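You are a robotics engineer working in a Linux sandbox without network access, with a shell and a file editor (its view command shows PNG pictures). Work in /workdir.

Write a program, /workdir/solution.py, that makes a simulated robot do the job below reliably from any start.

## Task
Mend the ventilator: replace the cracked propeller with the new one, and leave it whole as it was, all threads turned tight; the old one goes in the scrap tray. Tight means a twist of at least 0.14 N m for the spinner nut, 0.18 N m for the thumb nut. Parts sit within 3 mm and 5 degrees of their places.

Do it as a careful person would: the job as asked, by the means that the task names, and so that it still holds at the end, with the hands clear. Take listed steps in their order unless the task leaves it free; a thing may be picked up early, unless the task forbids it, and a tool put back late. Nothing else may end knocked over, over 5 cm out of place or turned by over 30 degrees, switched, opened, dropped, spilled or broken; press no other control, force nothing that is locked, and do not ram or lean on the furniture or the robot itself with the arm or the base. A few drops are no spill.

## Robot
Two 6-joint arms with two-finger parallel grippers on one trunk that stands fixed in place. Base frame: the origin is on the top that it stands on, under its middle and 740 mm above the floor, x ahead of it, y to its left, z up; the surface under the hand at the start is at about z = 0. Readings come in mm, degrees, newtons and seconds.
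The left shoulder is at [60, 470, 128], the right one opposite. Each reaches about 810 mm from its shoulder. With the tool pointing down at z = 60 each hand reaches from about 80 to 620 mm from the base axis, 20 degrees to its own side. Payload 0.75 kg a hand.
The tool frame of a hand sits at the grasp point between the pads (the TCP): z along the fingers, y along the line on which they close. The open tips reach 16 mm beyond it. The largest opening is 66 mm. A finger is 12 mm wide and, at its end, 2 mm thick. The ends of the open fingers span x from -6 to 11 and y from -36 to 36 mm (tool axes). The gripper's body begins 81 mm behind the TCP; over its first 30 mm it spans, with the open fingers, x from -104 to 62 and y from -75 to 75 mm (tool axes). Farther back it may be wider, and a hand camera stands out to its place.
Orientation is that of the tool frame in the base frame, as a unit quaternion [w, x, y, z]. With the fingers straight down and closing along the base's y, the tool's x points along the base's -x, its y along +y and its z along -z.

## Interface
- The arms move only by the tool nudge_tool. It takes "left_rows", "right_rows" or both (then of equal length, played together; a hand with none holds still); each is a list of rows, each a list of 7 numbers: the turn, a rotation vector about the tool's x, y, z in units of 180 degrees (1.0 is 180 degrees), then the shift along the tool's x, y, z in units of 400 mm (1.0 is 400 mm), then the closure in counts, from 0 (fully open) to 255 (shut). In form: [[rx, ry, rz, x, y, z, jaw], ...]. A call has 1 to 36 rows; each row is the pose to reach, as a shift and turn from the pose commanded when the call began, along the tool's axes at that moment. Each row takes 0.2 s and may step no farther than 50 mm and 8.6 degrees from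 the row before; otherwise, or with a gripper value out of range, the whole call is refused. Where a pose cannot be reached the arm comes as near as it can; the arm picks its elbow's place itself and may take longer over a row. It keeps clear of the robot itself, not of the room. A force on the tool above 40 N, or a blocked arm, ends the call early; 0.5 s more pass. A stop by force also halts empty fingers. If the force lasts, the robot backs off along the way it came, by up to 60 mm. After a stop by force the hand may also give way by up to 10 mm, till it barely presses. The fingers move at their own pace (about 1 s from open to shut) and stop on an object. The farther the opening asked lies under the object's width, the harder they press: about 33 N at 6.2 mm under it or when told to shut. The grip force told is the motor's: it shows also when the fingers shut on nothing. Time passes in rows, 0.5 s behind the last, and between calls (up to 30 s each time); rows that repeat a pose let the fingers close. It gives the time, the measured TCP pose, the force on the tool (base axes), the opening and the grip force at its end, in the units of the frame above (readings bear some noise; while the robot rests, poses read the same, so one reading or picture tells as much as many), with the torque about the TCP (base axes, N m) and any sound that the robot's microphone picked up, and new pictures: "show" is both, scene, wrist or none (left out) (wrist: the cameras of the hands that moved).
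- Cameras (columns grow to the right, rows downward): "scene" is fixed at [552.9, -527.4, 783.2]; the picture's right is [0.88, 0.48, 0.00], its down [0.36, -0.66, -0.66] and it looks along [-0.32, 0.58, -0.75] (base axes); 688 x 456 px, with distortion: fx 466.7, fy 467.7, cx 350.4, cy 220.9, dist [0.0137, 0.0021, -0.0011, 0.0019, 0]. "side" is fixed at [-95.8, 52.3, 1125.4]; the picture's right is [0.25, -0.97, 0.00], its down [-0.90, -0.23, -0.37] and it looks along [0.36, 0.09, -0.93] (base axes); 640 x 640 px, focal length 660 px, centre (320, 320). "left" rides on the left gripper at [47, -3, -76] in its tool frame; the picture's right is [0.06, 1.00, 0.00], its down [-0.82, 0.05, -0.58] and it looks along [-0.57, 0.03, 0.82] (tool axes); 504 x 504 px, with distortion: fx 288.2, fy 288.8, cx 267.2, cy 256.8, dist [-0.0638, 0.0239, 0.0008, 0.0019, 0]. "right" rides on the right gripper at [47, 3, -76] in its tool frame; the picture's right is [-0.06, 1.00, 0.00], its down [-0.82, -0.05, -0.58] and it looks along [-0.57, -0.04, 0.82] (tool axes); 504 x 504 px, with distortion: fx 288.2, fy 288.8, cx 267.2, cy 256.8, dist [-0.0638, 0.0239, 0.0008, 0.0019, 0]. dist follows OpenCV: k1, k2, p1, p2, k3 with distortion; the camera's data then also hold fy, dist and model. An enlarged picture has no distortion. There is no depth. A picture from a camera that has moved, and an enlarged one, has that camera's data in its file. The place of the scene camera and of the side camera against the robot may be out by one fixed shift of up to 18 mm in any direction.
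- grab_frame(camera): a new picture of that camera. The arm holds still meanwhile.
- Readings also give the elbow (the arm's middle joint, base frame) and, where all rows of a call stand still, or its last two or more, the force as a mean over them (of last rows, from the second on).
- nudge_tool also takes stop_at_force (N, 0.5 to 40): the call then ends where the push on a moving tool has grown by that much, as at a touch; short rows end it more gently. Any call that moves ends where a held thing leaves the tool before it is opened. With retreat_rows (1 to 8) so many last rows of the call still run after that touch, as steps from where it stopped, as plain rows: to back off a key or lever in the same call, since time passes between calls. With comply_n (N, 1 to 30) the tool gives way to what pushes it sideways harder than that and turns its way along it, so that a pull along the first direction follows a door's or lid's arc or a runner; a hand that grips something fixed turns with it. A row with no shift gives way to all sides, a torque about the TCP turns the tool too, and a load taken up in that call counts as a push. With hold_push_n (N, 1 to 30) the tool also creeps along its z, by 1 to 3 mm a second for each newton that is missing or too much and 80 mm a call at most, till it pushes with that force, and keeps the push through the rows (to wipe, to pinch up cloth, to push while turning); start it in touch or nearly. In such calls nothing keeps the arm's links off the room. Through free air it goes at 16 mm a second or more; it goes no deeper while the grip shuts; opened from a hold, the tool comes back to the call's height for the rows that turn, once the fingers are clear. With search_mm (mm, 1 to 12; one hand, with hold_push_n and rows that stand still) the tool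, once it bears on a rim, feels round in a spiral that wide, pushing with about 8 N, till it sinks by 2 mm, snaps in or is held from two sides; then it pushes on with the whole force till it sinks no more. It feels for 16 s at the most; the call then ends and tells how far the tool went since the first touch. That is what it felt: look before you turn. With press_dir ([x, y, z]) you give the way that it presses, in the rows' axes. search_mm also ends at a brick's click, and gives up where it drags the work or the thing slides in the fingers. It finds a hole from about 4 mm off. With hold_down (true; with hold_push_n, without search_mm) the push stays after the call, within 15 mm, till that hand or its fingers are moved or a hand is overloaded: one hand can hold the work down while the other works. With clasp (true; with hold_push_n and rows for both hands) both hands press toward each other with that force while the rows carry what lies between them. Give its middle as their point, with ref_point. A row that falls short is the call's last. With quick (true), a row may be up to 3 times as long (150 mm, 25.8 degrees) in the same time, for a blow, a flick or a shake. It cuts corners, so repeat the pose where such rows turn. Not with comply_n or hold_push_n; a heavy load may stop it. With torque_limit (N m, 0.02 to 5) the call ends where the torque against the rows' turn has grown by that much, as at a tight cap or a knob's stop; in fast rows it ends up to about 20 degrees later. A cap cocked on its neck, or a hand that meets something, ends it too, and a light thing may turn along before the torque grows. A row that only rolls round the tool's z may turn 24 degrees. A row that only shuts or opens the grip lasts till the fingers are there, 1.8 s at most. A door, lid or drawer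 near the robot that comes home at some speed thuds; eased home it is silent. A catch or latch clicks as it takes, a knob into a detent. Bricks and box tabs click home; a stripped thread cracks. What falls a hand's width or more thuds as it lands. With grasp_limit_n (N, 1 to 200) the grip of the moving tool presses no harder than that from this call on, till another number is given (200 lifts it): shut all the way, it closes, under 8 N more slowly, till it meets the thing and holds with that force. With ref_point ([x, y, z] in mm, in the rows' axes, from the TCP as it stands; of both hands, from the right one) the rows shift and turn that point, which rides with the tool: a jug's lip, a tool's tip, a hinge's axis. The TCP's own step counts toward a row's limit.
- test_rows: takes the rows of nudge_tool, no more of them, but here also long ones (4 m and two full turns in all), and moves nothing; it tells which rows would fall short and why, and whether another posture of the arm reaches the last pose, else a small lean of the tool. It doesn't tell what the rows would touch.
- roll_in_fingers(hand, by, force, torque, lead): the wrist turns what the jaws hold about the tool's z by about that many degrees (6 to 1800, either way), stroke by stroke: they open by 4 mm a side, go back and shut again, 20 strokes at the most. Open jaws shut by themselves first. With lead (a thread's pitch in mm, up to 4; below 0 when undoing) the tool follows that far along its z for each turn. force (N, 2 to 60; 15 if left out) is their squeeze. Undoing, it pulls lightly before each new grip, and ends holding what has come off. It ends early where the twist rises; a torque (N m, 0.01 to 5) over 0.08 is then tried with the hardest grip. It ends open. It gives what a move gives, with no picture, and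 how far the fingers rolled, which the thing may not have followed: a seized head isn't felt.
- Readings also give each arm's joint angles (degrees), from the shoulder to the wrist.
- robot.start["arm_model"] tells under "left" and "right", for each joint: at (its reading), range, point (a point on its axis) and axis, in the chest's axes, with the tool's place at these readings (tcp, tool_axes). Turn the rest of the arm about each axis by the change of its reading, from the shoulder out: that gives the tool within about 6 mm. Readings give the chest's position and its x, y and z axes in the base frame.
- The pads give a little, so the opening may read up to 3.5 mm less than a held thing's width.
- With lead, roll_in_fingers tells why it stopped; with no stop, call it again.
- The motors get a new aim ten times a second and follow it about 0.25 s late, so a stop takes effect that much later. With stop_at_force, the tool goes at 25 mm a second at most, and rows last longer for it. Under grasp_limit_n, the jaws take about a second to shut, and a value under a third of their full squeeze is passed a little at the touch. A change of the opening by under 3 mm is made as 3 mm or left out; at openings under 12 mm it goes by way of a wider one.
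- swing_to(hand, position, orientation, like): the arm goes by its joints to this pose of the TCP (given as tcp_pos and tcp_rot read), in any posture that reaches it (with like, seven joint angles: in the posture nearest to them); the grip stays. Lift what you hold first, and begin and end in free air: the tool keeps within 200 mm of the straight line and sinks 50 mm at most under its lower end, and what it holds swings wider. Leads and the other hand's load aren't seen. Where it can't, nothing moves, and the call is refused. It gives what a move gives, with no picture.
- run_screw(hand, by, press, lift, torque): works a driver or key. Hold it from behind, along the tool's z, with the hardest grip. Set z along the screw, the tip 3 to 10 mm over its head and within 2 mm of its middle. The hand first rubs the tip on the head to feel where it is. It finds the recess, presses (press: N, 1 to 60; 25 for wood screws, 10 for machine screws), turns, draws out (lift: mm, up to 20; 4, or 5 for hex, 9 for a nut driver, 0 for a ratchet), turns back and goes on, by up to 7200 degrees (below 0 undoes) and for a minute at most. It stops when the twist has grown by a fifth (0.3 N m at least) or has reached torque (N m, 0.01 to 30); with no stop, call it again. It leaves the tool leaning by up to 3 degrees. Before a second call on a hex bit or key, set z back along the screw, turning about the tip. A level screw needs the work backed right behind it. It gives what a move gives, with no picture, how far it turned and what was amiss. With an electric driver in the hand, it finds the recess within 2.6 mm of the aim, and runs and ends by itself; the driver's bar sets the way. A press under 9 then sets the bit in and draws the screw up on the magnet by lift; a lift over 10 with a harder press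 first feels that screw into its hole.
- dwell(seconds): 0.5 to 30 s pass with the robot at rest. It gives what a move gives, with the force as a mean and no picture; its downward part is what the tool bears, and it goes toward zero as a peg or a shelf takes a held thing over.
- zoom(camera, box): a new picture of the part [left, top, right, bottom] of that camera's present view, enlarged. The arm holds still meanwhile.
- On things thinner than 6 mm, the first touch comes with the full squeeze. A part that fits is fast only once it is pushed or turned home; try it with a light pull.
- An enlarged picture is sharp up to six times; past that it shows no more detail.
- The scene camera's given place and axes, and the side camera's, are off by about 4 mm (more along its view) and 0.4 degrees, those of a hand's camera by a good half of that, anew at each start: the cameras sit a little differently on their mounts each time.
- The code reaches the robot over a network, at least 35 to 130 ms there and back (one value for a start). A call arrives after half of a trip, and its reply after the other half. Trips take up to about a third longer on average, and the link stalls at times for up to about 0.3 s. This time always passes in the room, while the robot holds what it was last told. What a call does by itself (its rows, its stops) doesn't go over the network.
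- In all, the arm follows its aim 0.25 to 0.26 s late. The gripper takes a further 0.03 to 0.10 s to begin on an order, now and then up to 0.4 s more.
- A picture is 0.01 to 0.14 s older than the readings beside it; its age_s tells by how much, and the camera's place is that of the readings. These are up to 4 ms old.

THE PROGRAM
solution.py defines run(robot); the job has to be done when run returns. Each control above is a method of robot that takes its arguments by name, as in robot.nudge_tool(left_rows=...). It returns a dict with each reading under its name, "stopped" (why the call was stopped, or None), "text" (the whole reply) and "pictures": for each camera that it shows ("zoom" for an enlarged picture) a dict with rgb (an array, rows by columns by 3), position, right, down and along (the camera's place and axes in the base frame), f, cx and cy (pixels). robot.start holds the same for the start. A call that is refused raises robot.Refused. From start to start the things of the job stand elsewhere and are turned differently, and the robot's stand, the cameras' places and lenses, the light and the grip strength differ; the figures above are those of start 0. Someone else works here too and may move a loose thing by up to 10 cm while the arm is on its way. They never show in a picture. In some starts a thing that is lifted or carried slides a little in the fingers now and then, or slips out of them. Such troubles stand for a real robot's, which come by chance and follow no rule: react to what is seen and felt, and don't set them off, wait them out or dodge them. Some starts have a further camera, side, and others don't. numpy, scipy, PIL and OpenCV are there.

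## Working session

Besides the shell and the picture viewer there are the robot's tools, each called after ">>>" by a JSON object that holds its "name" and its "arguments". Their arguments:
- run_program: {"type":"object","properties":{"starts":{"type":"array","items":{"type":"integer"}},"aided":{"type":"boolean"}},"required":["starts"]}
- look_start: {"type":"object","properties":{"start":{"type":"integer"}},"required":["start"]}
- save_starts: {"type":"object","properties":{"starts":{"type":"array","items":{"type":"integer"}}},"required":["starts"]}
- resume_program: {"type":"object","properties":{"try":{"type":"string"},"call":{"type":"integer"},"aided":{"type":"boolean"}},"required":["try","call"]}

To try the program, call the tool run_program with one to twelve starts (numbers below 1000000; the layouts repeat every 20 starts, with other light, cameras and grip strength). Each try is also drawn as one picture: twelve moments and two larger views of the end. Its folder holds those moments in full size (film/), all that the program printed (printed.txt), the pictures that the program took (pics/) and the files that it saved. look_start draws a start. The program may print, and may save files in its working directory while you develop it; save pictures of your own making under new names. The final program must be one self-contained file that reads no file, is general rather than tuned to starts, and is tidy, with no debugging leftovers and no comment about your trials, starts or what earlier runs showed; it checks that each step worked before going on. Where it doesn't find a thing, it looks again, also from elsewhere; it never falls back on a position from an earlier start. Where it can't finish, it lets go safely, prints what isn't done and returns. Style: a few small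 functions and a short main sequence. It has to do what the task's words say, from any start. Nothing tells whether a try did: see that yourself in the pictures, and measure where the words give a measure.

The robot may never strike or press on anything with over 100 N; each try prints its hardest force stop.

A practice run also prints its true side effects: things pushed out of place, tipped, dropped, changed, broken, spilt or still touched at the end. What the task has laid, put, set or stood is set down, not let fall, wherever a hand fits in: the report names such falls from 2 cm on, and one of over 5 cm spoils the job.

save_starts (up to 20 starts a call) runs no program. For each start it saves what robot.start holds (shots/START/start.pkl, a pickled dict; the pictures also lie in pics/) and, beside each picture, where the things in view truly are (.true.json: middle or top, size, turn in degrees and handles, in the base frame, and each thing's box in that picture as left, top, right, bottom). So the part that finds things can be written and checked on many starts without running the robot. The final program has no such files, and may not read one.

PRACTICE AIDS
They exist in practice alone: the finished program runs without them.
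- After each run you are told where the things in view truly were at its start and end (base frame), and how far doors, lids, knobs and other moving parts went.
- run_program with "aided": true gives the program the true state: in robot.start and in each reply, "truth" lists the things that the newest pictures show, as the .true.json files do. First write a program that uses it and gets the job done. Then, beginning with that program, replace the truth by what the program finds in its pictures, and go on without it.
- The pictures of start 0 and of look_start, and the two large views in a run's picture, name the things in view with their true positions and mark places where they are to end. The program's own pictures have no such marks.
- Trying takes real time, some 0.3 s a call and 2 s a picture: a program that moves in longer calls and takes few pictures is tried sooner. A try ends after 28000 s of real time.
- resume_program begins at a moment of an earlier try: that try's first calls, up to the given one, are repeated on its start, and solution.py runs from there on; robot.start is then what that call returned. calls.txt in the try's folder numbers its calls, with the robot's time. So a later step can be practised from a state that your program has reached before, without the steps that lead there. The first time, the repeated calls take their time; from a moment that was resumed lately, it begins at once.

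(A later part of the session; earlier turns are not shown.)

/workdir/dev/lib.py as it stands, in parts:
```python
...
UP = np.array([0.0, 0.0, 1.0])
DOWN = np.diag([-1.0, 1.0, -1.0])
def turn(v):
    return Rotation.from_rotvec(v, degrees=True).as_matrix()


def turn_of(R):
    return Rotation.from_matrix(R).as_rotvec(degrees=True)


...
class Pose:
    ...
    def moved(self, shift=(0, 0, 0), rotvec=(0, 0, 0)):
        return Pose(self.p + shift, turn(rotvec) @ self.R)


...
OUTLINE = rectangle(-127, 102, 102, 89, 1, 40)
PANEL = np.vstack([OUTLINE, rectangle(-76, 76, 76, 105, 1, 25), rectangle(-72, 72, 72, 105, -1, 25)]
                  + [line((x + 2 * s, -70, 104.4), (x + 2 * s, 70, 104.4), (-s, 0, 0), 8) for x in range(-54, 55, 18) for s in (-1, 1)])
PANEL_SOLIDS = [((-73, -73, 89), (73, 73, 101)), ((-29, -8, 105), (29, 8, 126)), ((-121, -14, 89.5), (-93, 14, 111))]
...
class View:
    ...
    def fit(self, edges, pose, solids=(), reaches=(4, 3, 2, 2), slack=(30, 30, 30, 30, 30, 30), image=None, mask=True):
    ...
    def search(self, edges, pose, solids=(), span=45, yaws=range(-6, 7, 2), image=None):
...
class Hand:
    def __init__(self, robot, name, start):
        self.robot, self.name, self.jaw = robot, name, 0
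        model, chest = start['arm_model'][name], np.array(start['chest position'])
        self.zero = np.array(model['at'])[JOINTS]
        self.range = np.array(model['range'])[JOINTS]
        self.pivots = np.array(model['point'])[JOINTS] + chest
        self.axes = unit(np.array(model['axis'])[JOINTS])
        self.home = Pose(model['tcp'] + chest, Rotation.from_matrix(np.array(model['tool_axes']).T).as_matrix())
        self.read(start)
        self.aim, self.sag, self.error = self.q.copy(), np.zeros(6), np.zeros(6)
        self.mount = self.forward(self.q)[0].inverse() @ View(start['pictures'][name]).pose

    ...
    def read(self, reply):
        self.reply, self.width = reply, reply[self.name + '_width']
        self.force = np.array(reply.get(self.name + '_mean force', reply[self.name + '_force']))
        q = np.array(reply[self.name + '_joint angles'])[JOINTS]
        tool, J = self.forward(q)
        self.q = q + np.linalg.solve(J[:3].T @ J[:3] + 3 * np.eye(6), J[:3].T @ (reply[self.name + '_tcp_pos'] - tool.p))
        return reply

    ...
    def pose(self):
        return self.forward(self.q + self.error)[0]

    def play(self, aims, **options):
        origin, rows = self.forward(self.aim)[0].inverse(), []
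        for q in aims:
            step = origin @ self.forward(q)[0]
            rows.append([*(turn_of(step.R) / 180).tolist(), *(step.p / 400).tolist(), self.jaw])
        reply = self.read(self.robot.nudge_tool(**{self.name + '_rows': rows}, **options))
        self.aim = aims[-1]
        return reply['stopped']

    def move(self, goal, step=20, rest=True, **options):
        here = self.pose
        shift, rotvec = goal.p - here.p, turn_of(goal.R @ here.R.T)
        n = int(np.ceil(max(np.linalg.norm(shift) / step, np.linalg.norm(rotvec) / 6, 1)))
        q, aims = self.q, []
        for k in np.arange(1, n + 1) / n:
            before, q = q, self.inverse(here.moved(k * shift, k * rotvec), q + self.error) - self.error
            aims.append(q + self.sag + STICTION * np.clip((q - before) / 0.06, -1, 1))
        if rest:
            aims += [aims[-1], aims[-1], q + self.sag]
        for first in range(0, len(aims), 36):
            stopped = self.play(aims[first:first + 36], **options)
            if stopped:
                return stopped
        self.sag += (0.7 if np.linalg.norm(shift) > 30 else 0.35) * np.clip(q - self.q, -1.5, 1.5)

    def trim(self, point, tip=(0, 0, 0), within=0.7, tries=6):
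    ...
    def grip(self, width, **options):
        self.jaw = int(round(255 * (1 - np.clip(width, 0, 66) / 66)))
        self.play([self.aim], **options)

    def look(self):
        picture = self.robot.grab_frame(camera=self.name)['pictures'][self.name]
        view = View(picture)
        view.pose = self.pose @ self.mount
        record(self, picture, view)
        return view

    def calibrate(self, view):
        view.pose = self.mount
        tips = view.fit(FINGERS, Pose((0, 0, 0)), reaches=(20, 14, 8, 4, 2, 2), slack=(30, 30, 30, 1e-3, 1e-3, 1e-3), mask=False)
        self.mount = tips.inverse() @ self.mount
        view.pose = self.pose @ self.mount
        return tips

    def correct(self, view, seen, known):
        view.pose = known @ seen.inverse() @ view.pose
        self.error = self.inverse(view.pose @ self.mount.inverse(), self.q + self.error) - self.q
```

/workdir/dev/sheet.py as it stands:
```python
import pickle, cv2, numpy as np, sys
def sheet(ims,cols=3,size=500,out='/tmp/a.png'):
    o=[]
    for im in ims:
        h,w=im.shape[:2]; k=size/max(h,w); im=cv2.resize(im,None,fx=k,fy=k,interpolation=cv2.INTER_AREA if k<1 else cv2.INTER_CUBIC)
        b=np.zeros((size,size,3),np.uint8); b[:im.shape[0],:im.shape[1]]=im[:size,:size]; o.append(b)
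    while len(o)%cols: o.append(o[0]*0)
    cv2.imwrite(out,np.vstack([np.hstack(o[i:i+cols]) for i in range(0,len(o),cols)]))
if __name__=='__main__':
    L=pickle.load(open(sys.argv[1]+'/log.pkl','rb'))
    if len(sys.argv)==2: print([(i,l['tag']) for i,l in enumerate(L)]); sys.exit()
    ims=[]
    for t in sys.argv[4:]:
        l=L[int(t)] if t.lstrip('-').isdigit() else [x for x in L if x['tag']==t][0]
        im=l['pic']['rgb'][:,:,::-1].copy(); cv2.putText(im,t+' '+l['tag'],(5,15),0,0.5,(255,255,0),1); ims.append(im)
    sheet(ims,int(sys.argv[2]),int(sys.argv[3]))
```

View /workdir/start0/pics/000_scene.png

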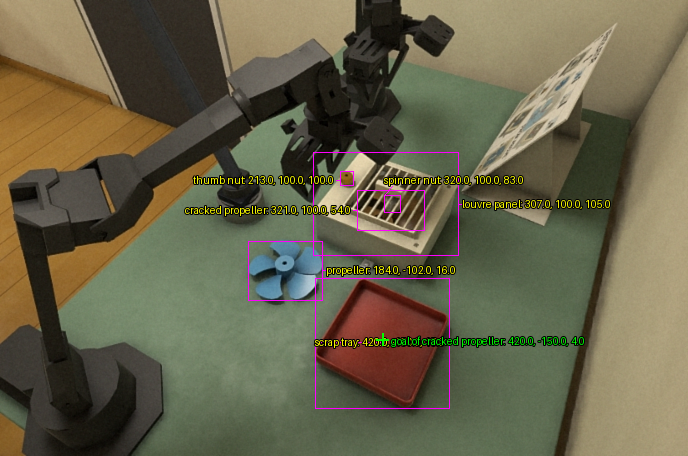

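View /workdir/start0/pics/000_side.png

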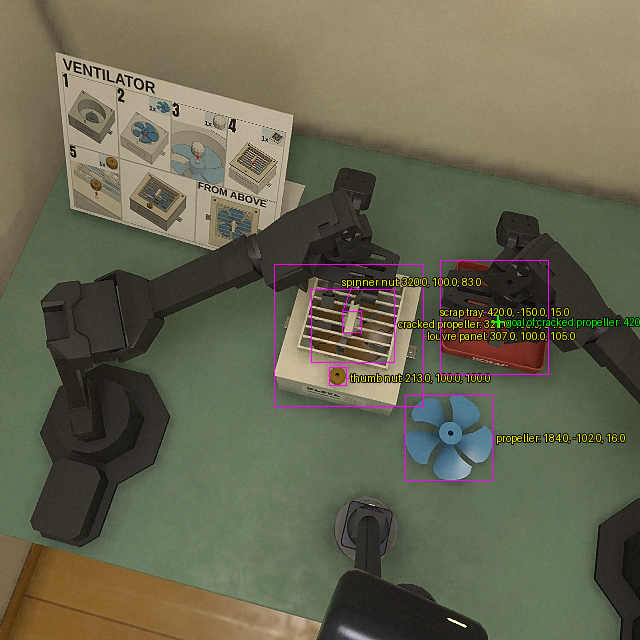

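```bash
cd /workdir; cat > dev/dbg.py <<'EOF'
import pickle, base64, zlib
np.set_printoptions(precision=2, suppress=True, linewidth=220)
LOG=[]; TAG=['']; CALLS=[0]
class Counted:
    def __init__(s,robot): s._r=robot
    def __getattr__(s,n):
        a=getattr(s._r,n)
        if n in ('start','Refused'): return a
        def f(**k):
            CALLS[0]+=1
            return a(**k)
        return f
def freeze(o):
    if isinstance(o,Counted): return ('@robot',)
    if type(o).__name__ in ('Pose','Hand','Job'): return ('@obj',type(o).__name__,id(o),{k:freeze(v) for k,v in o.__dict__.items()})
    if isinstance(o,dict): return {k:freeze(v) for k,v in o.items() if k not in ('pictures','truth','arm_model')}
    if isinstance(o,list): return [freeze(v) for v in o]
    if isinstance(o,np.ndarray): return ('@arr',o.tolist())
    if isinstance(o,np.generic): return o.item()
    return o
def thaw(o,robot,seen):
    if isinstance(o,tuple) and o and o[0]=='@robot': return robot
    if isinstance(o,tuple) and o and o[0]=='@arr': return np.array(o[1])
    if isinstance(o,tuple) and o and o[0]=='@obj':
        if o[2] not in seen:
            x=seen[o[2]]=object.__new__(globals()[o[1]]); x.__dict__.update(thaw(o[3],robot,seen))
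        return seen[o[2]]
    if isinstance(o,dict): return {k:thaw(v,robot,seen) for k,v in o.items()}
    if isinstance(o,list): return [thaw(v,robot,seen) for v in o]
    return o
def checkpoint(tag,state):
    open(f'ck_{tag}.txt','w').write(base64.b64encode(zlib.compress(pickle.dumps((CALLS[0],tag,freeze(state))))).decode())
    print('CHECKPOINT',tag,'call',CALLS[0])
def restore(robot):
    n,tag,s=pickle.loads(zlib.decompress(base64.b64decode(STATE))); CALLS[0]=n
    return thaw(s,robot,{})
def record(hand,picture,view):
    LOG.append(dict(tag=TAG[0],pic=picture,hand=hand.name,q=hand.q,error=hand.error.copy(),w=hand.width,cam=(view.pose.p,view.pose.R),mount=(hand.mount.p,hand.mount.R),p=hand.pose.p,R=hand.pose.R))
def save(): pickle.dump(LOG,open('log.pkl','wb'))
def truth(r):
    t=r['truth']; t=t['things'] if isinstance(t,dict) else t
    return {x['name']:x for x in t if 'centre' in x}
def tshow(robot,*names,cam='scene'):
    r=robot.grab_frame(camera=cam)
    if 'truth' not in r: return {}
    T=truth(r)
    for n in names:
        if n in T: print('   truth',n,T[n]['centre'],'yaw',T[n]['yaw'],'tilt',T[n]['tilt'],T[n]['foot_top_z'])
    return T
def show(h,tag=''):
    r=h.reply; P=h.pose
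    print(f'{tag:10s} t={r["clock"]} p',P.p,'rot',turn_of(P.R@DOWN.T),'F',h.force,'M',np.array(r[h.name+'_moment']),'w',h.width,'g',r[h.name+'_grip_force'],'q6 %.1f'%h.q[5],'a-q',h.aim-h.q,r['stopped'] or '')
def extra(r):
    for l in r['text'].split('\n'):
        if not l.startswith(('left_','right_','chest','clock','left joints','right joints')): print('   >',l)
def snap(h,tag):
    TAG[0]=tag; v=h.look(); TAG[0]=''; return v
def other(robot,cam,tag,box=None):
    r=robot.zoom(camera=cam,box=box) if box else robot.grab_frame(camera=cam)
    LOG.append(dict(tag=tag,pic=r['pictures']['zoom' if box else cam])); return r
EOF
cat > dev/mk.sh <<'EOF'
#!/bin/bash
# mk.sh experiment.py [checkpoint file]
cd /workdir
{ cat dev/lib.py; [ -f dev/job.py ] && cat dev/job.py; cat dev/dbg.py; if [ -n "$2" ]; then echo "STATE='$(cat $2)'"; else echo "STATE=None"; fi; cat dev/$1; } > solution.py
python3 -c "import ast;ast.parse(open('/workdir/solution.py').read())"
EOF
chmod +x dev/mk.sh
cat > dev/e8.py <<'EOF'
def run(robot):
    robot=Counted(robot)
    try: go(robot)
    finally: save()
def go(robot):
    T=truth(robot.start); v=np.array(T['spinner nut']['centre']); V=Pose([v[0],v[1],0])
    L=Hand(robot,'left',robot.start); R=Hand(robot,'right',robot.start)
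    S=dict(L=L,R=R,V=V)
    def locate():
        view=L.look()
        s=view.search(PANEL[::2],V,PANEL_SOLIDS); s=view.fit(OUTLINE,s,PANEL_SOLIDS,(10,6,3)); s=view.fit(PANEL,s,PANEL_SOLIDS)
        p0=L.pose.p; L.correct(view,s,V); print('  locate',s.hits,round(s.share,2),'err',L.error,'jump',L.pose.p-p0)
    R.move(Pose([250,-300,250],DOWN)); t=R.calibrate(snap(R,'rcal')); print(t.hits,R.mount.p)
    L.move(Pose(V([-117,0,200]),DOWN)); t=L.calibrate(L.look()); print(t.hits,L.mount.p); locate(); show(L)
    L.move(Pose(V([-107,0,140]),DOWN)); locate(); show(L)
    L.grip(40)
    L.move(Pose(V([-107,0,110]),DOWN),step=8); show(L); L.trim(V([-107,0,0])); show(L,'trim'); snap(L,'down')
    L.grip(0); show(L,'shut'); snap(L,'shut')
    checkpoint('gripped',S)
    for k in range(4):
        r=L.read(robot.roll_in_fingers(hand='left',by=-1800,force=30,lead=-1.0)); extra(r); show(L,'rolled'); snap(L,'rolled'); tshow(robot,'thumb nut',cam='left')
        L.aim=L.q+L.sag
        if L.width<30: break
    checkpoint('off',S)
    L.move(L.pose.moved([0,0,30])); show(L,'lift'); snap(L,'lift'); tshow(robot,'thumb nut',cam='left')
    checkpoint('lifted',S)
EOF
dev/mk.sh e8.py
```

```text
(no output)
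```

>>> {"name": "run_program", "arguments": {"starts": [0], "aided": true}}

```text
start 0: the program ran to its end; ended at 298 s after 27 calls; force stops 0; side effects: none; picture: runs/011_start0/film.png
truly, at the start (base frame, mm): propeller middle [184.0, -102.0, 16.0], turned 41.0 degrees; louvre panel middle [307.0, 100.0, 105.0], turned -90.0 degrees; spinner nut middle [320.0, 100.0, 83.0], turned -90.0 degrees; thumb nut middle [213.0, 100.0, 100.0], turned -90.0 degrees; cracked propeller middle [321.0, 100.0, 54.0], turned -90.0 degrees; scrap tray top [420.0, -150.0, 4.0], turned -90.0 degrees; scrap tray middle [420.0, -150.0, 15.0], turned -90.0 degrees
truly, at the end (base frame, mm): propeller middle [184.0, -102.0, 16.0], turned 41.0 degrees; louvre panel middle [308.0, 101.0, 105.0], turned -90.0 degrees; spinner nut middle [320.0, 100.0, 83.0], turned -90.0 degrees; thumb nut middle [213.0, 100.0, 106.0], turned 154.0 degrees; cracked propeller middle [321.0, 100.0, 54.0], turned -90.0 degrees; scrap tray top [420.0, -150.0, 4.0], turned -90.0 degrees; scrap tray middle [420.0, -150.0, 15.0], turned -90.0 degrees
0.08 -0.17] 
  locate 303 0.87 err [ 0.37  0.54 -0.63 -2.43  0.83 -0.58] jump [-0.64 -0.14  0.27]
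           t=8.2 p [210.51  98.97 142.21] rot [-0.03 -0.1  -0.  ] F [-1.3  0.9  0. ] M [ 0.11  0.13 -0.02] w 66.0 g 0.0 q6 68.5 a-q [-0.38 -0.14 -0.11  0.18 -0.18 -0.56] 
           t=12.1 p [213.37 100.15 109.69] rot [-0.06  0.12 -0.28] F [-1.4  2.5 -2.7] M [-0.12 -0.06  0.01] w 40.0 g 0.0 q6 67.6 a-q [-0.16 -0.19 -0.22  0.   -0.05  0.03] 
trim       t=12.1 p [213.37 100.15 109.69] rot [-0.06  0.12 -0.28] F [-1.4  2.5 -2.7] M [-0.12 -0.06  0.01] w 40.0 g 0.0 q6 67.6 a-q [-0.16 -0.19 -0.22  0.   -0.05  0.03] 
shut       t=13.2 p [213.77 100.34 109.8 ] rot [-0.03  0.03 -0.3 ] F [-0.41  1.26 -0.54] M [-0.14  0.02  0.02] w 26.3 g 33.2 q6 67.6 a-q [-0.14 -0.18 -0.22  0.11 -0.06  0.03] 
CHECKPOINT gripped call 12
   > stopped: the force on the tool changed by as much as was asked; the commanded pose is now the measured one
   > fingers rolled: -260.0
   > strokes: 2
rolled     t=67.2 p [214.75  98.19 121.37] rot [ -0.     0.24 107.7 ] F [-0.5  0.4  0.6] M [-0.12 -0.16  0.02] w 65.8 g 0.1 q6 175.5 a-q [  -0.07    0.18    1.61   -0.     -2.07 -107.87] the force on the tool changed by as much as was asked; the commanded pose is now the measured one
   truth thumb nut [213.0, 100.0, 101.0] yaw 170.0 tilt 0 [91.0, 111.0]
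   > fingers rolled: -700.0
   > strokes: 5
rolled     t=134.0 p [213.61  99.94 122.8 ] rot [ 1.32 -0.09 86.38] F [-0.74  1.7  -0.87] M [-0.12  0.    0.04] w 61.2 g 0.2 q6 154.1 a-q [-0.16 -0.54  0.57 -0.14 -1.76 21.29] 
   truth thumb nut [213.0, 100.0, 103.0] yaw 157.0 tilt 0 [93.0, 113.0]
   > fingers rolled: -900.0
   > strokes: 6
rolled     t=214.3 p [213.43 100.43 126.  ] rot [ 1.63 -0.21 93.94] F [-0.69  1.8  -0.72] M [-0.09 -0.01  0.04] w 59.8 g 0.1 q6 161.6 a-q [-0.15 -0.07  0.27 -0.03 -0.9  -7.61] 
   truth thumb nut [213.0, 100.0, 105.0] yaw -21.0 tilt 0 [95.0, 115.0]
   > fingers rolled: -890.0
   > strokes: 6
rolled     t=295.6 p [213.65  99.14 127.87] rot [ 1.31 -0.4  82.61] F [ 0.59 -0.64  0.11] M [-0.03  0.03  0.02] w 60.2 g 0.0 q6 150.6 a-q [-0.42 -0.23  0.23  0.43 -0.32 10.89] 
   truth thumb nut [213.0, 100.0, 106.0] yaw 154.0 tilt 0 [96.0, 116.0]
CHECKPOINT off call 24
lift       t=297.3 p [215.    99.35 156.72] rot [ 1.48 -0.44 82.79] F [ 1.3 -5.   2.3] M [0.18 0.11 0.01] w 0.0 g 22.3 q6 150.6 a-q [-0.   -0.39 -0.15  0.04 -0.08 -0.1 ] 
   truth thumb nut [213.0, 100.0, 106.0] yaw 154.0 tilt 0 [96.0, 116.0]
CHECKPOINT lifted call 27
```

```bash
cd /workdir; cat runs/011_start0/printed.txt | head -8; python3 dev/sheet.py runs/011_start0; python3 dev/sheet.py runs/011_start0 3 500 down shut 5 6 7 lift
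```

```text
63 [ 46.96   2.6  -75.27]
66 [ 49.43  -4.74 -74.67]
  locate 327 0.9 err [ 0.29  0.55 -0.6  -2.44  0.76 -0.58] jump [ 6.21  1.99 -0.48]
           t=6.1 p [208.82 102.92 194.52] rot [ 2.29 -1.86 -0.91] F [ 2.5 -3.6  0.7] M [0.11 0.11 0.02] w 66.0 g 0.1 q6 69.0 a-q [-0.07 -0.38 -0.46  0.12  0.08 -0.17] 
  locate 303 0.87 err [ 0.37  0.54 -0.63 -2.43  0.83 -0.58] jump [-0.64 -0.14  0.27]
           t=8.2 p [210.51  98.97 142.21] rot [-0.03 -0.1  -0.  ] F [-1.3  0.9  0. ] M [ 0.11  0.13 -0.02] w 66.0 g 0.0 q6 68.5 a-q [-0.38 -0.14 -0.11  0.18 -0.18 -0.56] 
           t=12.1 p [213.37 100.15 109.69] rot [-0.06  0.12 -0.28] F [-1.4  2.5 -2.7] M [-0.12 -0.06  0.01] w 40.0 g 0.0 q6 67.6 a-q [-0.16 -0.19 -0.22  0.   -0.05  0.03] 
trim       t=12.1 p [213.37 100.15 109.69] rot [-0.06  0.12 -0.28] F [-1.4  2.5 -2.7] M [-0.12 -0.06  0.01] w 40.0 g 0.0 q6 67.6 a-q [-0.16 -0.19 -0.22  0.   -0.05  0.03] 
[(0, 'rcal'), (1, ''), (2, ''), (3, ''), (4, 'down'), (5, 'shut'), (6, 'rolled'), (7, 'rolled'), (8, 'rolled'), (9, 'rolled'), (10, 'lift')]
```

View /tmp/a.png

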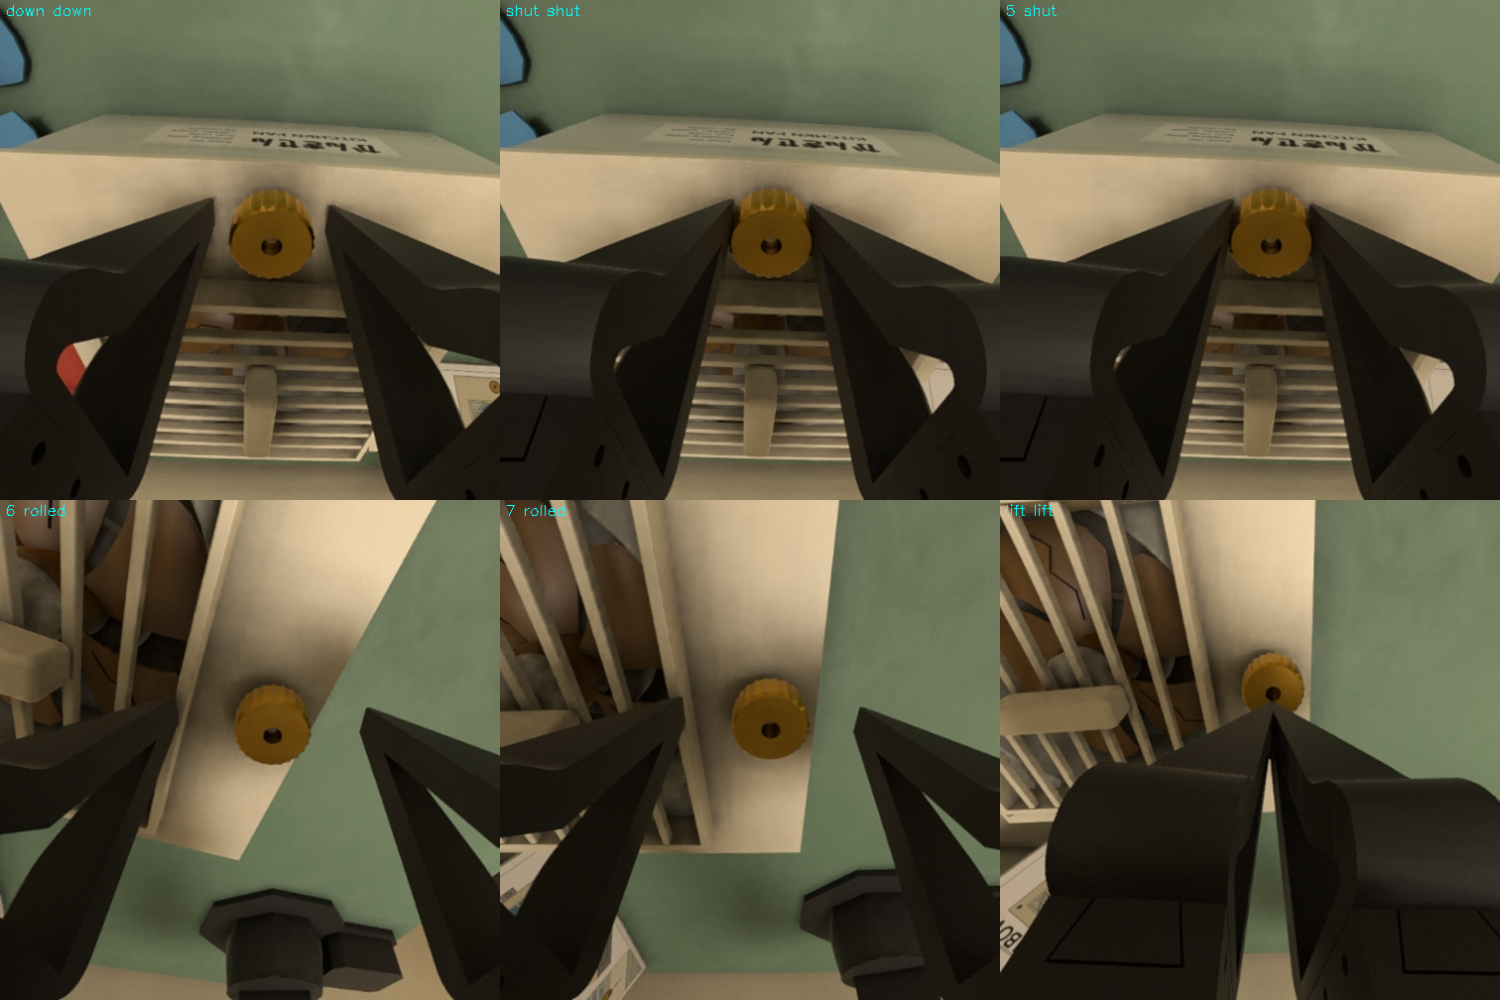

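View /workdir/runs/011_start0/film.png

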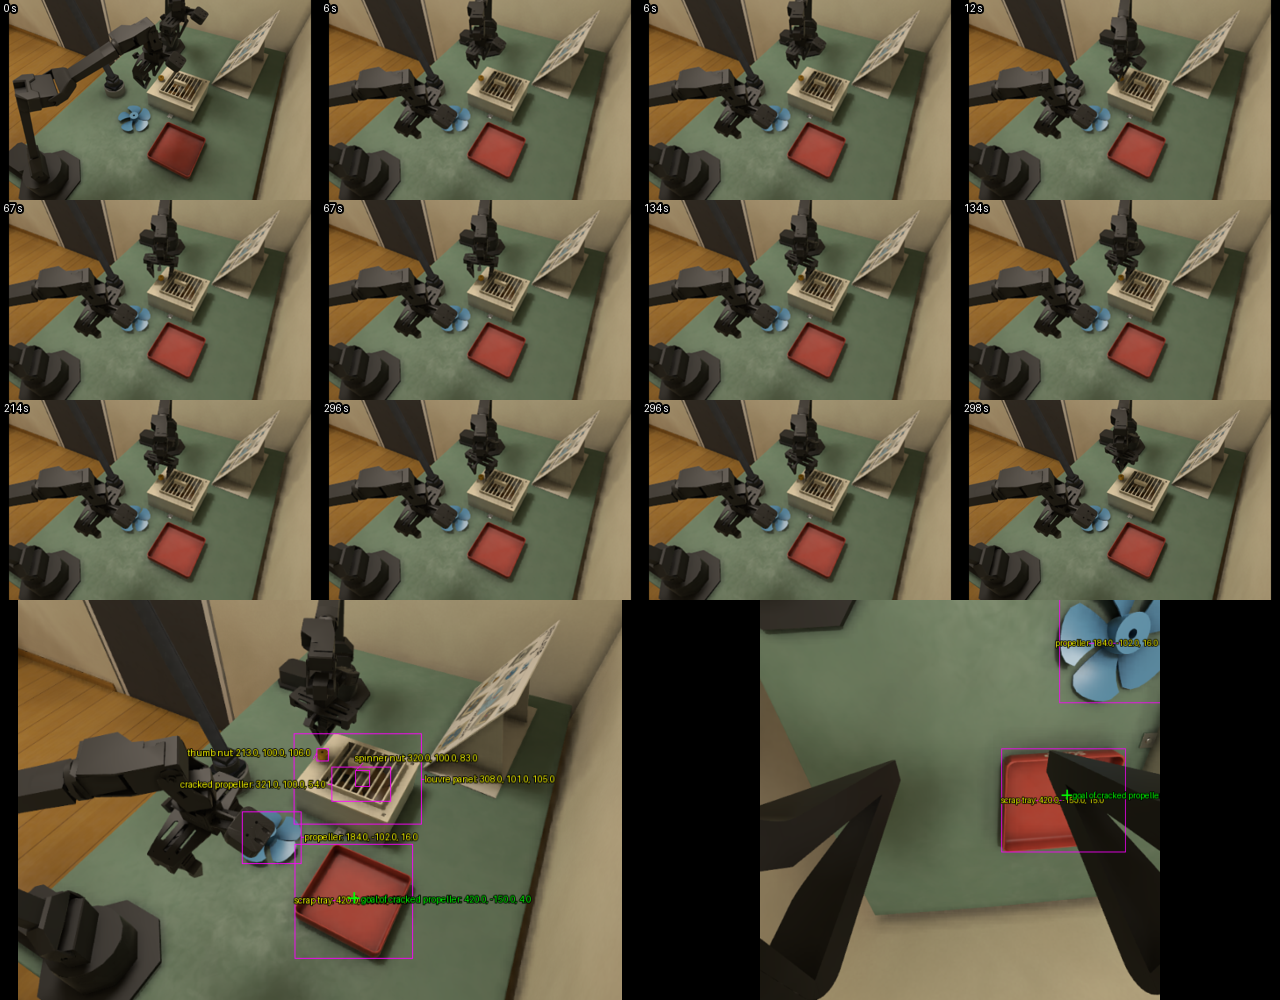

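```bash
cd /workdir; python3 - <<'EOF'
s=open('dev/lib.py').read()
s=s.replace("""        reply = self.read(self.robot.nudge_tool(**{self.name + '_rows': rows}, **options))
        self.aim = aims[-1]
        return reply['stopped']
""","""        return self.send(rows, aims[-1], options)

    def send(self, rows, aim, options):
        stopped = self.read(self.robot.nudge_tool(**{self.name + '_rows': rows}, **options))['stopped']
        self.aim = self.q.copy() if stopped else aim
        return stopped

    def roll(self, degrees, step=23.5, **options):
        n = int(np.ceil(abs(degrees) / step))
        angles = (degrees * np.arange(1, n + 1) / n + 180) % 360 - 180
        rows = [[0, 0, float(a) / 180, 0, 0, 0, self.jaw] for a in angles]
        return self.send(rows, self.aim + [0, 0, 0, 0, 0, degrees * self.sense], options)
""")
s=s.replace("""        self.read(start)
""","""        self.sense = float(np.sign(self.axes[5] @ self.home.R[:, 2]))
        self.read(start)
""")
open('dev/lib.py','w').write(s)
EOF
cat > dev/e9.py <<'EOF'
def run(robot):
    robot=Counted(robot)
    try: go(robot)
    finally: save()
def go(robot):
    S=restore(robot); L,R,V=S['L'],S['R'],S['V']
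    for h in (L,R): h.sense=float(np.sign(h.axes[5] @ h.home.R[:, 2])); print(h.sense,h.range)
    for k in range(12):
        L.grip(35); L.roll((-165-L.aim[5])*L.sense); show(L,'back'); L.grip(0); show(L,'shut')
        L.roll(-330); show(L,'rolled'); extra(L.reply); tshow(robot,'thumb nut',cam='left')
        a=L.aim.copy(); z=L.pose.p[2]
        L.move(L.pose.moved([0,0,6]),rest=False); L.play([L.aim]); show(L,'pull')
        if L.pose.p[2]-z>3.5: break
        L.play([a]); show(L,'relax')
    snap(L,'off')
    checkpoint('off',S)
    L.move(L.pose.moved([0,0,30])); show(L,'lift'); snap(L,'lift'); tshow(robot,'thumb nut',cam='left')
    checkpoint('lifted',S)
EOF
dev/mk.sh e9.py runs/011_start0/ck_gripped.txt
```

```text
(no output)
```

>>> {"name": "resume_program", "arguments": {"try": "011_start0", "call": 12, "aided": true}}

```text
start 0: the program ran to its end; ended at 95 s after 59 calls; force stops 0; side effects: kf nut is still touched; picture: runs/012_start0/film.png
truly, at the start (base frame, mm): propeller middle [184.0, -102.0, 16.0], turned 41.0 degrees; louvre panel middle [307.0, 100.0, 105.0], turned -90.0 degrees; spinner nut middle [320.0, 100.0, 83.0], turned -90.0 degrees; thumb nut middle [213.0, 100.0, 100.0], turned -90.0 degrees; cracked propeller middle [321.0, 100.0, 54.0], turned -90.0 degrees; scrap tray top [420.0, -150.0, 4.0], turned -90.0 degrees; scrap tray middle [420.0, -150.0, 15.0], turned -90.0 degrees
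truly, at the end (base frame, mm): propeller middle [184.0, -102.0, 16.0], turned 41.0 degrees; louvre panel middle [308.0, 100.0, 105.0], turned -90.0 degrees; spinner nut middle [320.0, 100.0, 83.0], turned -90.0 degrees; thumb nut middle [216.0, 98.0, 154.0], turned 27.0 degrees; cracked propeller middle [321.0, 100.0, 54.0], turned -90.0 degrees; scrap tray top [420.0, -150.0, 4.0], turned -90.0 degrees; scrap tray middle [420.0, -150.0, 15.0], turned -90.0 degrees
4.6 a-q [-0.21  0.54 -0.09  0.02  0.05  0.4 ] 
   truth thumb nut [213.0, 100.0, 105.0] yaw 99.0 tilt 0 [95.0, 115.0]
pull       t=69.4 p [213.29  99.66 118.51] rot [-0.28  0.3  96.57] F [ -0.21  -1.42 -21.53] M [-0.17 -0.1   0.05] w 25.2 g 33.6 q6 164.5 a-q [-0.2  -2.06 -1.23  0.12  0.69 -0.24] 
relax      t=70.2 p [213.4   99.67 118.09] rot [-0.53  0.47 97.01] F [-2.7  5.4 15.5] M [ 0.19  0.14 -0.07] w 25.2 g 32.9 q6 164.9 a-q [-0.17  0.64  0.31 -0.   -0.74  0.1 ] 
back       t=74.9 p [214.76  98.62 114.79] rot [ -0.79   0.68 127.96] F [0.1 1.  0. ] M [-0.17 -0.07  0.  ] w 35.2 g 0.1 q6 -164.1 a-q [-0.14  0.33  0.08  0.21  0.04 -0.9 ] 
shut       t=75.8 p [214.67  98.71 114.79] rot [ -0.77   0.66 127.46] F [ 0.53 -1.25  3.68] M [ 0.18  0.06 -0.01] w 25.5 g 33.0 q6 -164.6 a-q [-0.15  0.34  0.07  0.21  0.03 -0.4 ] 
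rolled     t=79.6 p [213.54  98.42 115.17] rot [-0.99  0.66 96.94] F [-2.2  1.9  2.6] M [-0.01 -0.13 -0.04] w 25.2 g 32.9 q6 164.9 a-q [-0.22  0.52 -0.12  0.02  0.24  0.1 ] 
   truth thumb nut [213.0, 100.0, 105.0] yaw 63.0 tilt 0 [95.0, 115.0]
pull       t=81.2 p [213.43  98.47 116.87] rot [-0.74  0.65 97.  ] F [  0.93  -4.81 -21.91] M [-0.27 -0.16  0.07] w 25.2 g 33.3 q6 164.9 a-q [-0.18 -2.15 -1.58  0.03  1.32 -0.3 ] 
relax      t=82.1 p [213.57  98.56 116.67] rot [-0.74  0.68 97.04] F [-1.6  2.1 11.9] M [ 0.34  0.17 -0.05] w 25.2 g 33.4 q6 164.9 a-q [-0.16  0.51  0.19 -0.1  -0.25  0.1 ] 
back       t=86.7 p [215.25  98.92 115.76] rot [ -0.83   0.85 127.71] F [-0.2  0.9  1.1] M [-0.03 -0.03  0.01] w 35.2 g 0.0 q6 -164.5 a-q [-0.02  0.47  0.08  0.12  0.02 -0.5 ] 
shut       t=87.6 p [214.76  98.72 115.75] rot [ -0.74   0.94 127.23] F [-1.12  1.08  1.22] M [-0.12 -0.03  0.02] w 25.5 g 32.9 q6 -165.0 a-q [-0.04  0.47  0.07  0.01  0.01 -0.  ] 
rolled     t=91.2 p [213.92  98.54 115.78] rot [-0.94  0.61 96.58] F [-3.1  4.2  0.1] M [-0.01  0.05  0.04] w 25.2 g 33.1 q6 164.5 a-q [-0.18  0.52  0.01  0.04  0.07  0.5 ] 
   truth thumb nut [213.0, 100.0, 106.0] yaw 27.0 tilt 1 [96.0, 116.0]
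pull       t=92.8 p [214.62  96.75 126.59] rot [-1.43  0.9  96.5 ] F [-0.12 -1.28 -4.7 ] M [-0.02 -0.03  0.03] w 25.2 g 32.9 q6 164.4 a-q [-0.19 -1.69 -0.74  0.05  0.65 -0.2 ] 
CHECKPOINT off call 68
lift       t=94.4 p [215.71  96.16 163.55] rot [-2.1   1.07 96.5 ] F [-0.1  0.  -2.2] M [-0.15  0.   -0.01] w 25.2 g 33.2 q6 164.4 a-q [-0.16 -0.45 -0.02  0.2   0.04 -0.26] 
   truth thumb nut [216.0, 98.0, 154.0] yaw 27.0 tilt 2 [143.0, 164.0]
CHECKPOINT lifted call 71
```

```bash
cd /workdir; cat runs/012_start0/printed.txt | cut -c1-200 | head -42; tail -3 runs/012_start0/calls.txt; head -3 runs/012_start0/calls.txt; python3 dev/sheet.py runs/012_start0 2 700 off lift
```

```text
-1.0 [[-175.  175.]
 [-104.   70.]
 [   2.  178.]
 [-175.  175.]
 [-105.  126.]
 [-175.  175.]]
1.0 [[-175.  175.]
 [-104.   70.]
 [   2.  178.]
 [-175.  175.]
 [-105.  126.]
 [-175.  175.]]
back       t=16.8 p [215.04  99.95 110.09] rot [ -0.2    0.16 127.87] F [-0.4 -1.1 -0.4] M [0.14 0.13 0.01] w 35.4 g 0.1 q6 -164.3 a-q [-0.03 -0.16 -0.18  0.21  0.15 -0.7 ] 
shut       t=17.7 p [214.15  99.33 110.17] rot [ -0.21   0.32 127.4 ] F [-0.62  0.38  0.08] M [-0.12  0.14  0.  ] w 25.2 g 32.8 q6 -164.7 a-q [-0.13 -0.14 -0.2   0.11  0.24 -0.3 ] 
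rolled     t=21.3 p [213.25  99.32 110.56] rot [-0.1   0.23 96.35] F [-0.8 -1.9  0.1] M [ 0.22  0.11 -0.02] w 25.2 g 33.1 q6 164.3 a-q [-0.22 -0.14 -0.12  0.02  0.02  0.7 ] 
   truth thumb nut [213.0, 100.0, 101.0] yaw -121.0 tilt 0 [91.0, 111.0]
pull       t=22.9 p [213.18  99.42 111.56] rot [ 0.02  0.17 96.35] F [ -2.65   1.74 -19.38] M [-0.26  0.    0.04] w 25.2 g 33.3 q6 164.3 a-q [-0.2  -1.54 -1.19  0.04  0.96 -0.1 ] 
relax      t=23.6 p [213.18  99.51 111.56] rot [ 0.03  0.16 97.05] F [-0.6  0.2  1.6] M [ 0.14  0.17 -0.02] w 25.2 g 33.0 q6 165.0 a-q [-0.22 -0.12  0.06  0.02 -0.3   0.  ] 
back       t=28.2 p [215.27  99.52 111.69] rot [ -0.18   0.13 127.88] F [-0.2  1.7 -1. ] M [ 0.09 -0.03 -0.04] w 35.2 g 0.0 q6 -164.3 a-q [-0.03 -0.16  0.14  0.22 -0.19 -0.7 ] 
shut       t=29.2 p [214.58  98.9  111.69] rot [ -0.26   0.21 127.36] F [-1.14  1.18 -0.03] M [0.08 0.1  0.02] w 25.4 g 33.0 q6 -164.7 a-q [-0.15 -0.16  0.14  0.21 -0.1  -0.3 ] 
rolled     t=32.7 p [213.66  98.53 112.37] rot [-0.38  0.26 96.59] F [ 0.7 -3.   4.8] M [ 0.24  0.2  -0.04] w 25.2 g 33.1 q6 164.6 a-q [-0.24 -0.04  0.11  0.11 -0.06  0.4 ] 
   truth thumb nut [213.0, 100.0, 102.0] yaw -153.0 tilt 0 [92.0, 112.0]
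pull       t=34.3 p [213.4   99.13 115.12] rot [-0.06 -0.03 96.9 ] F [ -1.     0.79 -21.57] M [-0.29 -0.01  0.08] w 25.2 g 32.9 q6 165.0 a-q [-0.25 -1.61 -1.1   0.16  0.66 -0.54] 
relax      t=35.1 p [213.5   99.21 114.89] rot [-0.01 -0.06 97.21] F [-3.4  7.8  5.1] M [ 0.12  0.22 -0.03] w 25.2 g 32.8 q6 165.3 a-q [-0.29 -0.02  0.59  0.23 -0.98 -0.3 ] 
back       t=39.6 p [214.76  98.73 112.09] rot [ -0.43   0.36 127.87] F [ 1.5 -4.5  1.8] M [ 0.14 -0.02  0.01] w 35.2 g 0.3 q6 -164.2 a-q [-0.13 -0.06  0.08  0.21  0.04 -0.8 ] 
shut       t=40.6 p [214.45  98.63 112.07] rot [ -0.35   0.44 127.4 ] F [ 0.61 -2.92  1.26] M [0.01 0.09 0.03] w 25.6 g 33.0 q6 -164.7 a-q [-0.13 -0.06  0.08  0.11  0.03 -0.3 ] 
rolled     t=44.4 p [213.36  98.42 112.87] rot [-0.56  0.46 96.73] F [-0.8  0.3  1.6] M [ 0.15  0.02 -0.05] w 25.5 g 32.9 q6 164.7 a-q [-0.24  0.13 -0.03  0.01  0.13  0.3 ] 
   truth thumb nut [213.0, 100.0, 103.0] yaw 162.0 tilt 0 [93.0, 113.0]
pull       t=46.0 p [213.3   98.93 114.29] rot [-0.29  0.23 96.77] F [  1.16  -4.45 -19.84] M [-0.31 -0.02  0.  ] w 25.4 g 33.2 q6 164.8 a-q [-0.24 -1.78 -1.37  0.17  1.05 -0.37] 
relax      t=46.7 p [213.47  99.07 114.1 ] rot [-0.3   0.22 96.9 ] F [-1.4 -0.7  9.3] M [ 0.31  0.16 -0.07] w 25.4 g 32.8 q6 164.9 a-q [-0.24  0.12  0.23  0.11 -0.42  0.1 ] 
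back       t=51.2 p [215.26  99.1  113.31] rot [ -0.66   0.38 127.76] F [-0.6  0.6  0.3] M [-0.15 -0.03  0.  ] w 35.4 g 0.1 q6 -164.3 a-q [-0.1   0.13  0.06  0.33  0.02 -0.7 ] 
shut       t=52.4 p [214.57  98.51 113.28] rot [ -0.64   0.56 127.44] F [ 0.48 -1.9   1.78] M [ 0.14  0.12 -0.02] w 25.2 g 32.6 q6 -164.6 a-q [-0.16  0.13  0.05  0.2   0.11 -0.4 ] 
rolled     t=56.2 p [213.46  98.6  113.77] rot [-0.58  0.47 96.84] F [-0.5 -0.9  2.1] M [ 0.16 -0.07 -0.01] w 25.2 g 32.9 q6 164.8 a-q [-0.23  0.22  0.02  0.02  0.    0.2 ] 
   truth thumb nut [213.0, 100.0, 104.0] yaw 134.0 tilt 0 [94.0, 114.0]
pull       t=57.8 p [213.41  99.26 116.92] rot [-0.1   0.13 96.9 ] F [ -0.19  -1.19 -21.75] M [-0.28 -0.04  0.07] w 25.2 g 33.0 q6 164.9 a-q [-0.23 -1.91 -1.19  0.18  0.7  -0.4 ] 
relax      t=58.5 p [213.46  99.42 116.6 ] rot [-0.94  0.53 97.21] F [ 1.5 -3.8 13.3] M [ 0.25  0.17 -0.04] w 25.2 g 32.8 q6 165.2 a-q [-0.23  0.72 -0.11  0.12 -0.05 -0.2 ] 
back       t=63.1 p [214.05  99.78 114.89] rot [ -0.81   0.65 127.91] F [-2.3  5.  -0.9] M [-0.06 -0.07 -0.02] w 35.2 g 0.1 q6 -164.1 a-q [-0.18  0.57 -0.24  0.24  0.11 -0.9 ] 
shut       t=64.2 p [213.95  99.82 114.71] rot [ -0.73   0.59 127.4 ] F [-2.95  5.76 -0.06] M [0.09 0.07 0.05] w 25.5 g 33.1 q6 -164.6 a-q [-0.19  0.52 -0.21  0.23  0.05 -0.4 ] 
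rolled     t=67.8 p [213.44  98.93 115.47] rot [-0.85  0.59 96.65] F [-3.1  4.   1.4] M [-0.1  -0.16 -0.03] w 25.2 g 32.7 q6 164.6 a-q [-0.21  0.54 -0.09  0.02  0.05  0.4 ] 
   truth thumb nut [213.0, 100.0, 105.0] yaw 99.0 tilt 0 [95.0, 115.0]
pull       t=69.4 p [213.29  99.66 118.51] rot [-0.28  0.3  96.57] F [ -0.21  -1.42 -21.53] M [-0.17 -0.1   0.05] w 25.2 g 33.6 q6 164.5 a-q [-0.2  -2.06 -1.23  0.12  0.69 -0.24] 
relax      t=70.2 p [213.4   99.67 118.09] rot [-0.53  0.47 97.01] F [-2.7  5.4 15.5] M [ 0.19  0.14 -0.07] w 25.2 g 32.9 q6 164.9 a-q [-0.17  0.64  0.31 -0.   -0.74  0.1 ] 
69 94.4 s nudge_tool
70 94.5 s grab_frame
71 94.6 s grab_frame
1 3.4 s nudge_tool
2 3.5 s grab_frame
3 6.1 s nudge_tool
```

View /tmp/a.png

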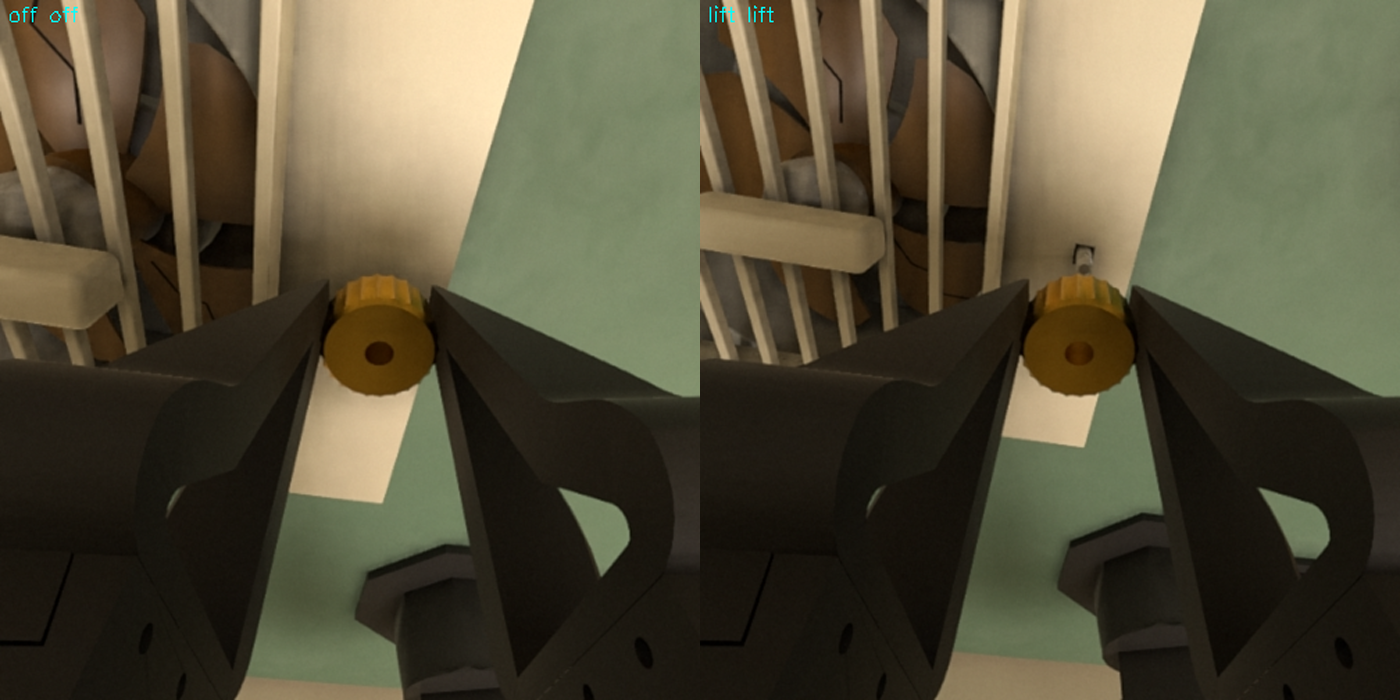

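```bash
cd /workdir; python3 - <<'EOF'
s=open('dev/lib.py').read()
s=s.replace("def move(self, goal, step=20, rest=True, **options):","def move(self, goal, step=20, rest=True, free=True, **options):")
s=s.replace("""        self.sag += (0.7 if np.linalg.norm(shift) > 30 else 0.35) * np.clip(q - self.q, -1.5, 1.5)
""","""        if free:
            self.sag += (0.7 if np.linalg.norm(shift) > 30 else 0.35) * np.clip(q - self.q, -1.5, 1.5)

    def relax(self):
        self.play([self.q + self.sag])
""")
open('dev/lib.py','w').write(s)
EOF
cat > dev/e10.py <<'EOF'
def run(robot):
    robot=Counted(robot)
    try: go(robot)
    finally: save()
def go(robot):
    S=restore(robot); L,R,V=S['L'],S['R'],S['V']
    def locate():
        view=L.look()
        s=view.search(PANEL[::2],V,PANEL_SOLIDS); s=view.fit(OUTLINE,s,PANEL_SOLIDS,(10,6,3)); s=view.fit(PANEL,s,PANEL_SOLIDS)
        p0=L.pose.p; L.correct(view,s,V); print('  locate',s.hits,round(s.share,2),'err',L.error,'jump',L.pose.p-p0)
    L.move(Pose(V([-107,170,150]),DOWN)); show(L)
    L.move(Pose(V([-60,170,35]),DOWN)); show(L); snap(L,'overpark'); tshow(robot,'thumb nut',cam='left')
    L.move(Pose(V([-60,170,14]),DOWN),step=5,free=False,rest=False); L.play([L.aim]); show(L,'press'); tshow(robot,'thumb nut',cam='left')
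    L.relax(); show(L,'relax'); L.grip(45); show(L,'open'); snap(L,'parked')
    L.move(Pose(V([-60,170,70]),DOWN)); snap(L,'parked70'); tshow(robot,'thumb nut',cam='left')
    L.move(Pose(V([-60,170,170]),DOWN)); snap(L,'parked170')
    L.move(Pose(V([-40,0,180]),DOWN)); locate(); show(L)
    L.move(Pose(V([0,0,150]),DOWN)); locate(); show(L); L.grip(30)
    L.move(Pose(V([-5,0,124]),DOWN),step=8); L.trim(V([-5,0,0])); show(L); snap(L,'handle')
    L.grip(0); show(L,'shut'); snap(L,'handleshut')
    checkpoint('handle',S)
    L.move(L.pose.moved([0,0,15]),step=5); show(L,'lift'); snap(L,'lift15'); tshow(robot,'louvre panel')
    L.move(L.pose.moved([0,0,30]),step=8); show(L,'lift'); snap(L,'lift45'); tshow(robot,'louvre panel')
    other(robot,'scene','scene')
    park=np.array([V.p[0]-265,200,0])
    L.move(Pose(park+[0,0,165],DOWN)); show(L); tshow(robot,'louvre panel')
    L.move(Pose(park+[0,0,55],DOWN)); show(L); snap(L,'panelover'); tshow(robot,'louvre panel')
    L.move(Pose(park+[0,0,33],DOWN),step=5,free=False,rest=False); L.play([L.aim]); show(L,'press'); tshow(robot,'louvre panel')
    L.relax(); L.grip(40); L.move(Pose(park+[0,0,100],DOWN)); snap(L,'panelparked'); tshow(robot,'louvre panel')
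    L.move(Pose(park+[0,0,200],DOWN)); L.grip(66)
    checkpoint('panelparked',S)
    for p,yaw in [((-100,0,230),0),((-60,0,180),0),((-20,0,140),0),((0,60,170),-90),((40,50,180),-140),((-40,-40,170),60)]:
        L.move(Pose(V(p),turn(yaw*UP)@DOWN)); snap(L,'h%d'%len(LOG))
    L.move(Pose(V([-20,0,140]),DOWN)); other(robot,'left','z',[170,130,370,330])
    checkpoint('over',S)
EOF
dev/mk.sh e10.py runs/012_start0/ck_lifted.txt
```

```text
(no output)
```

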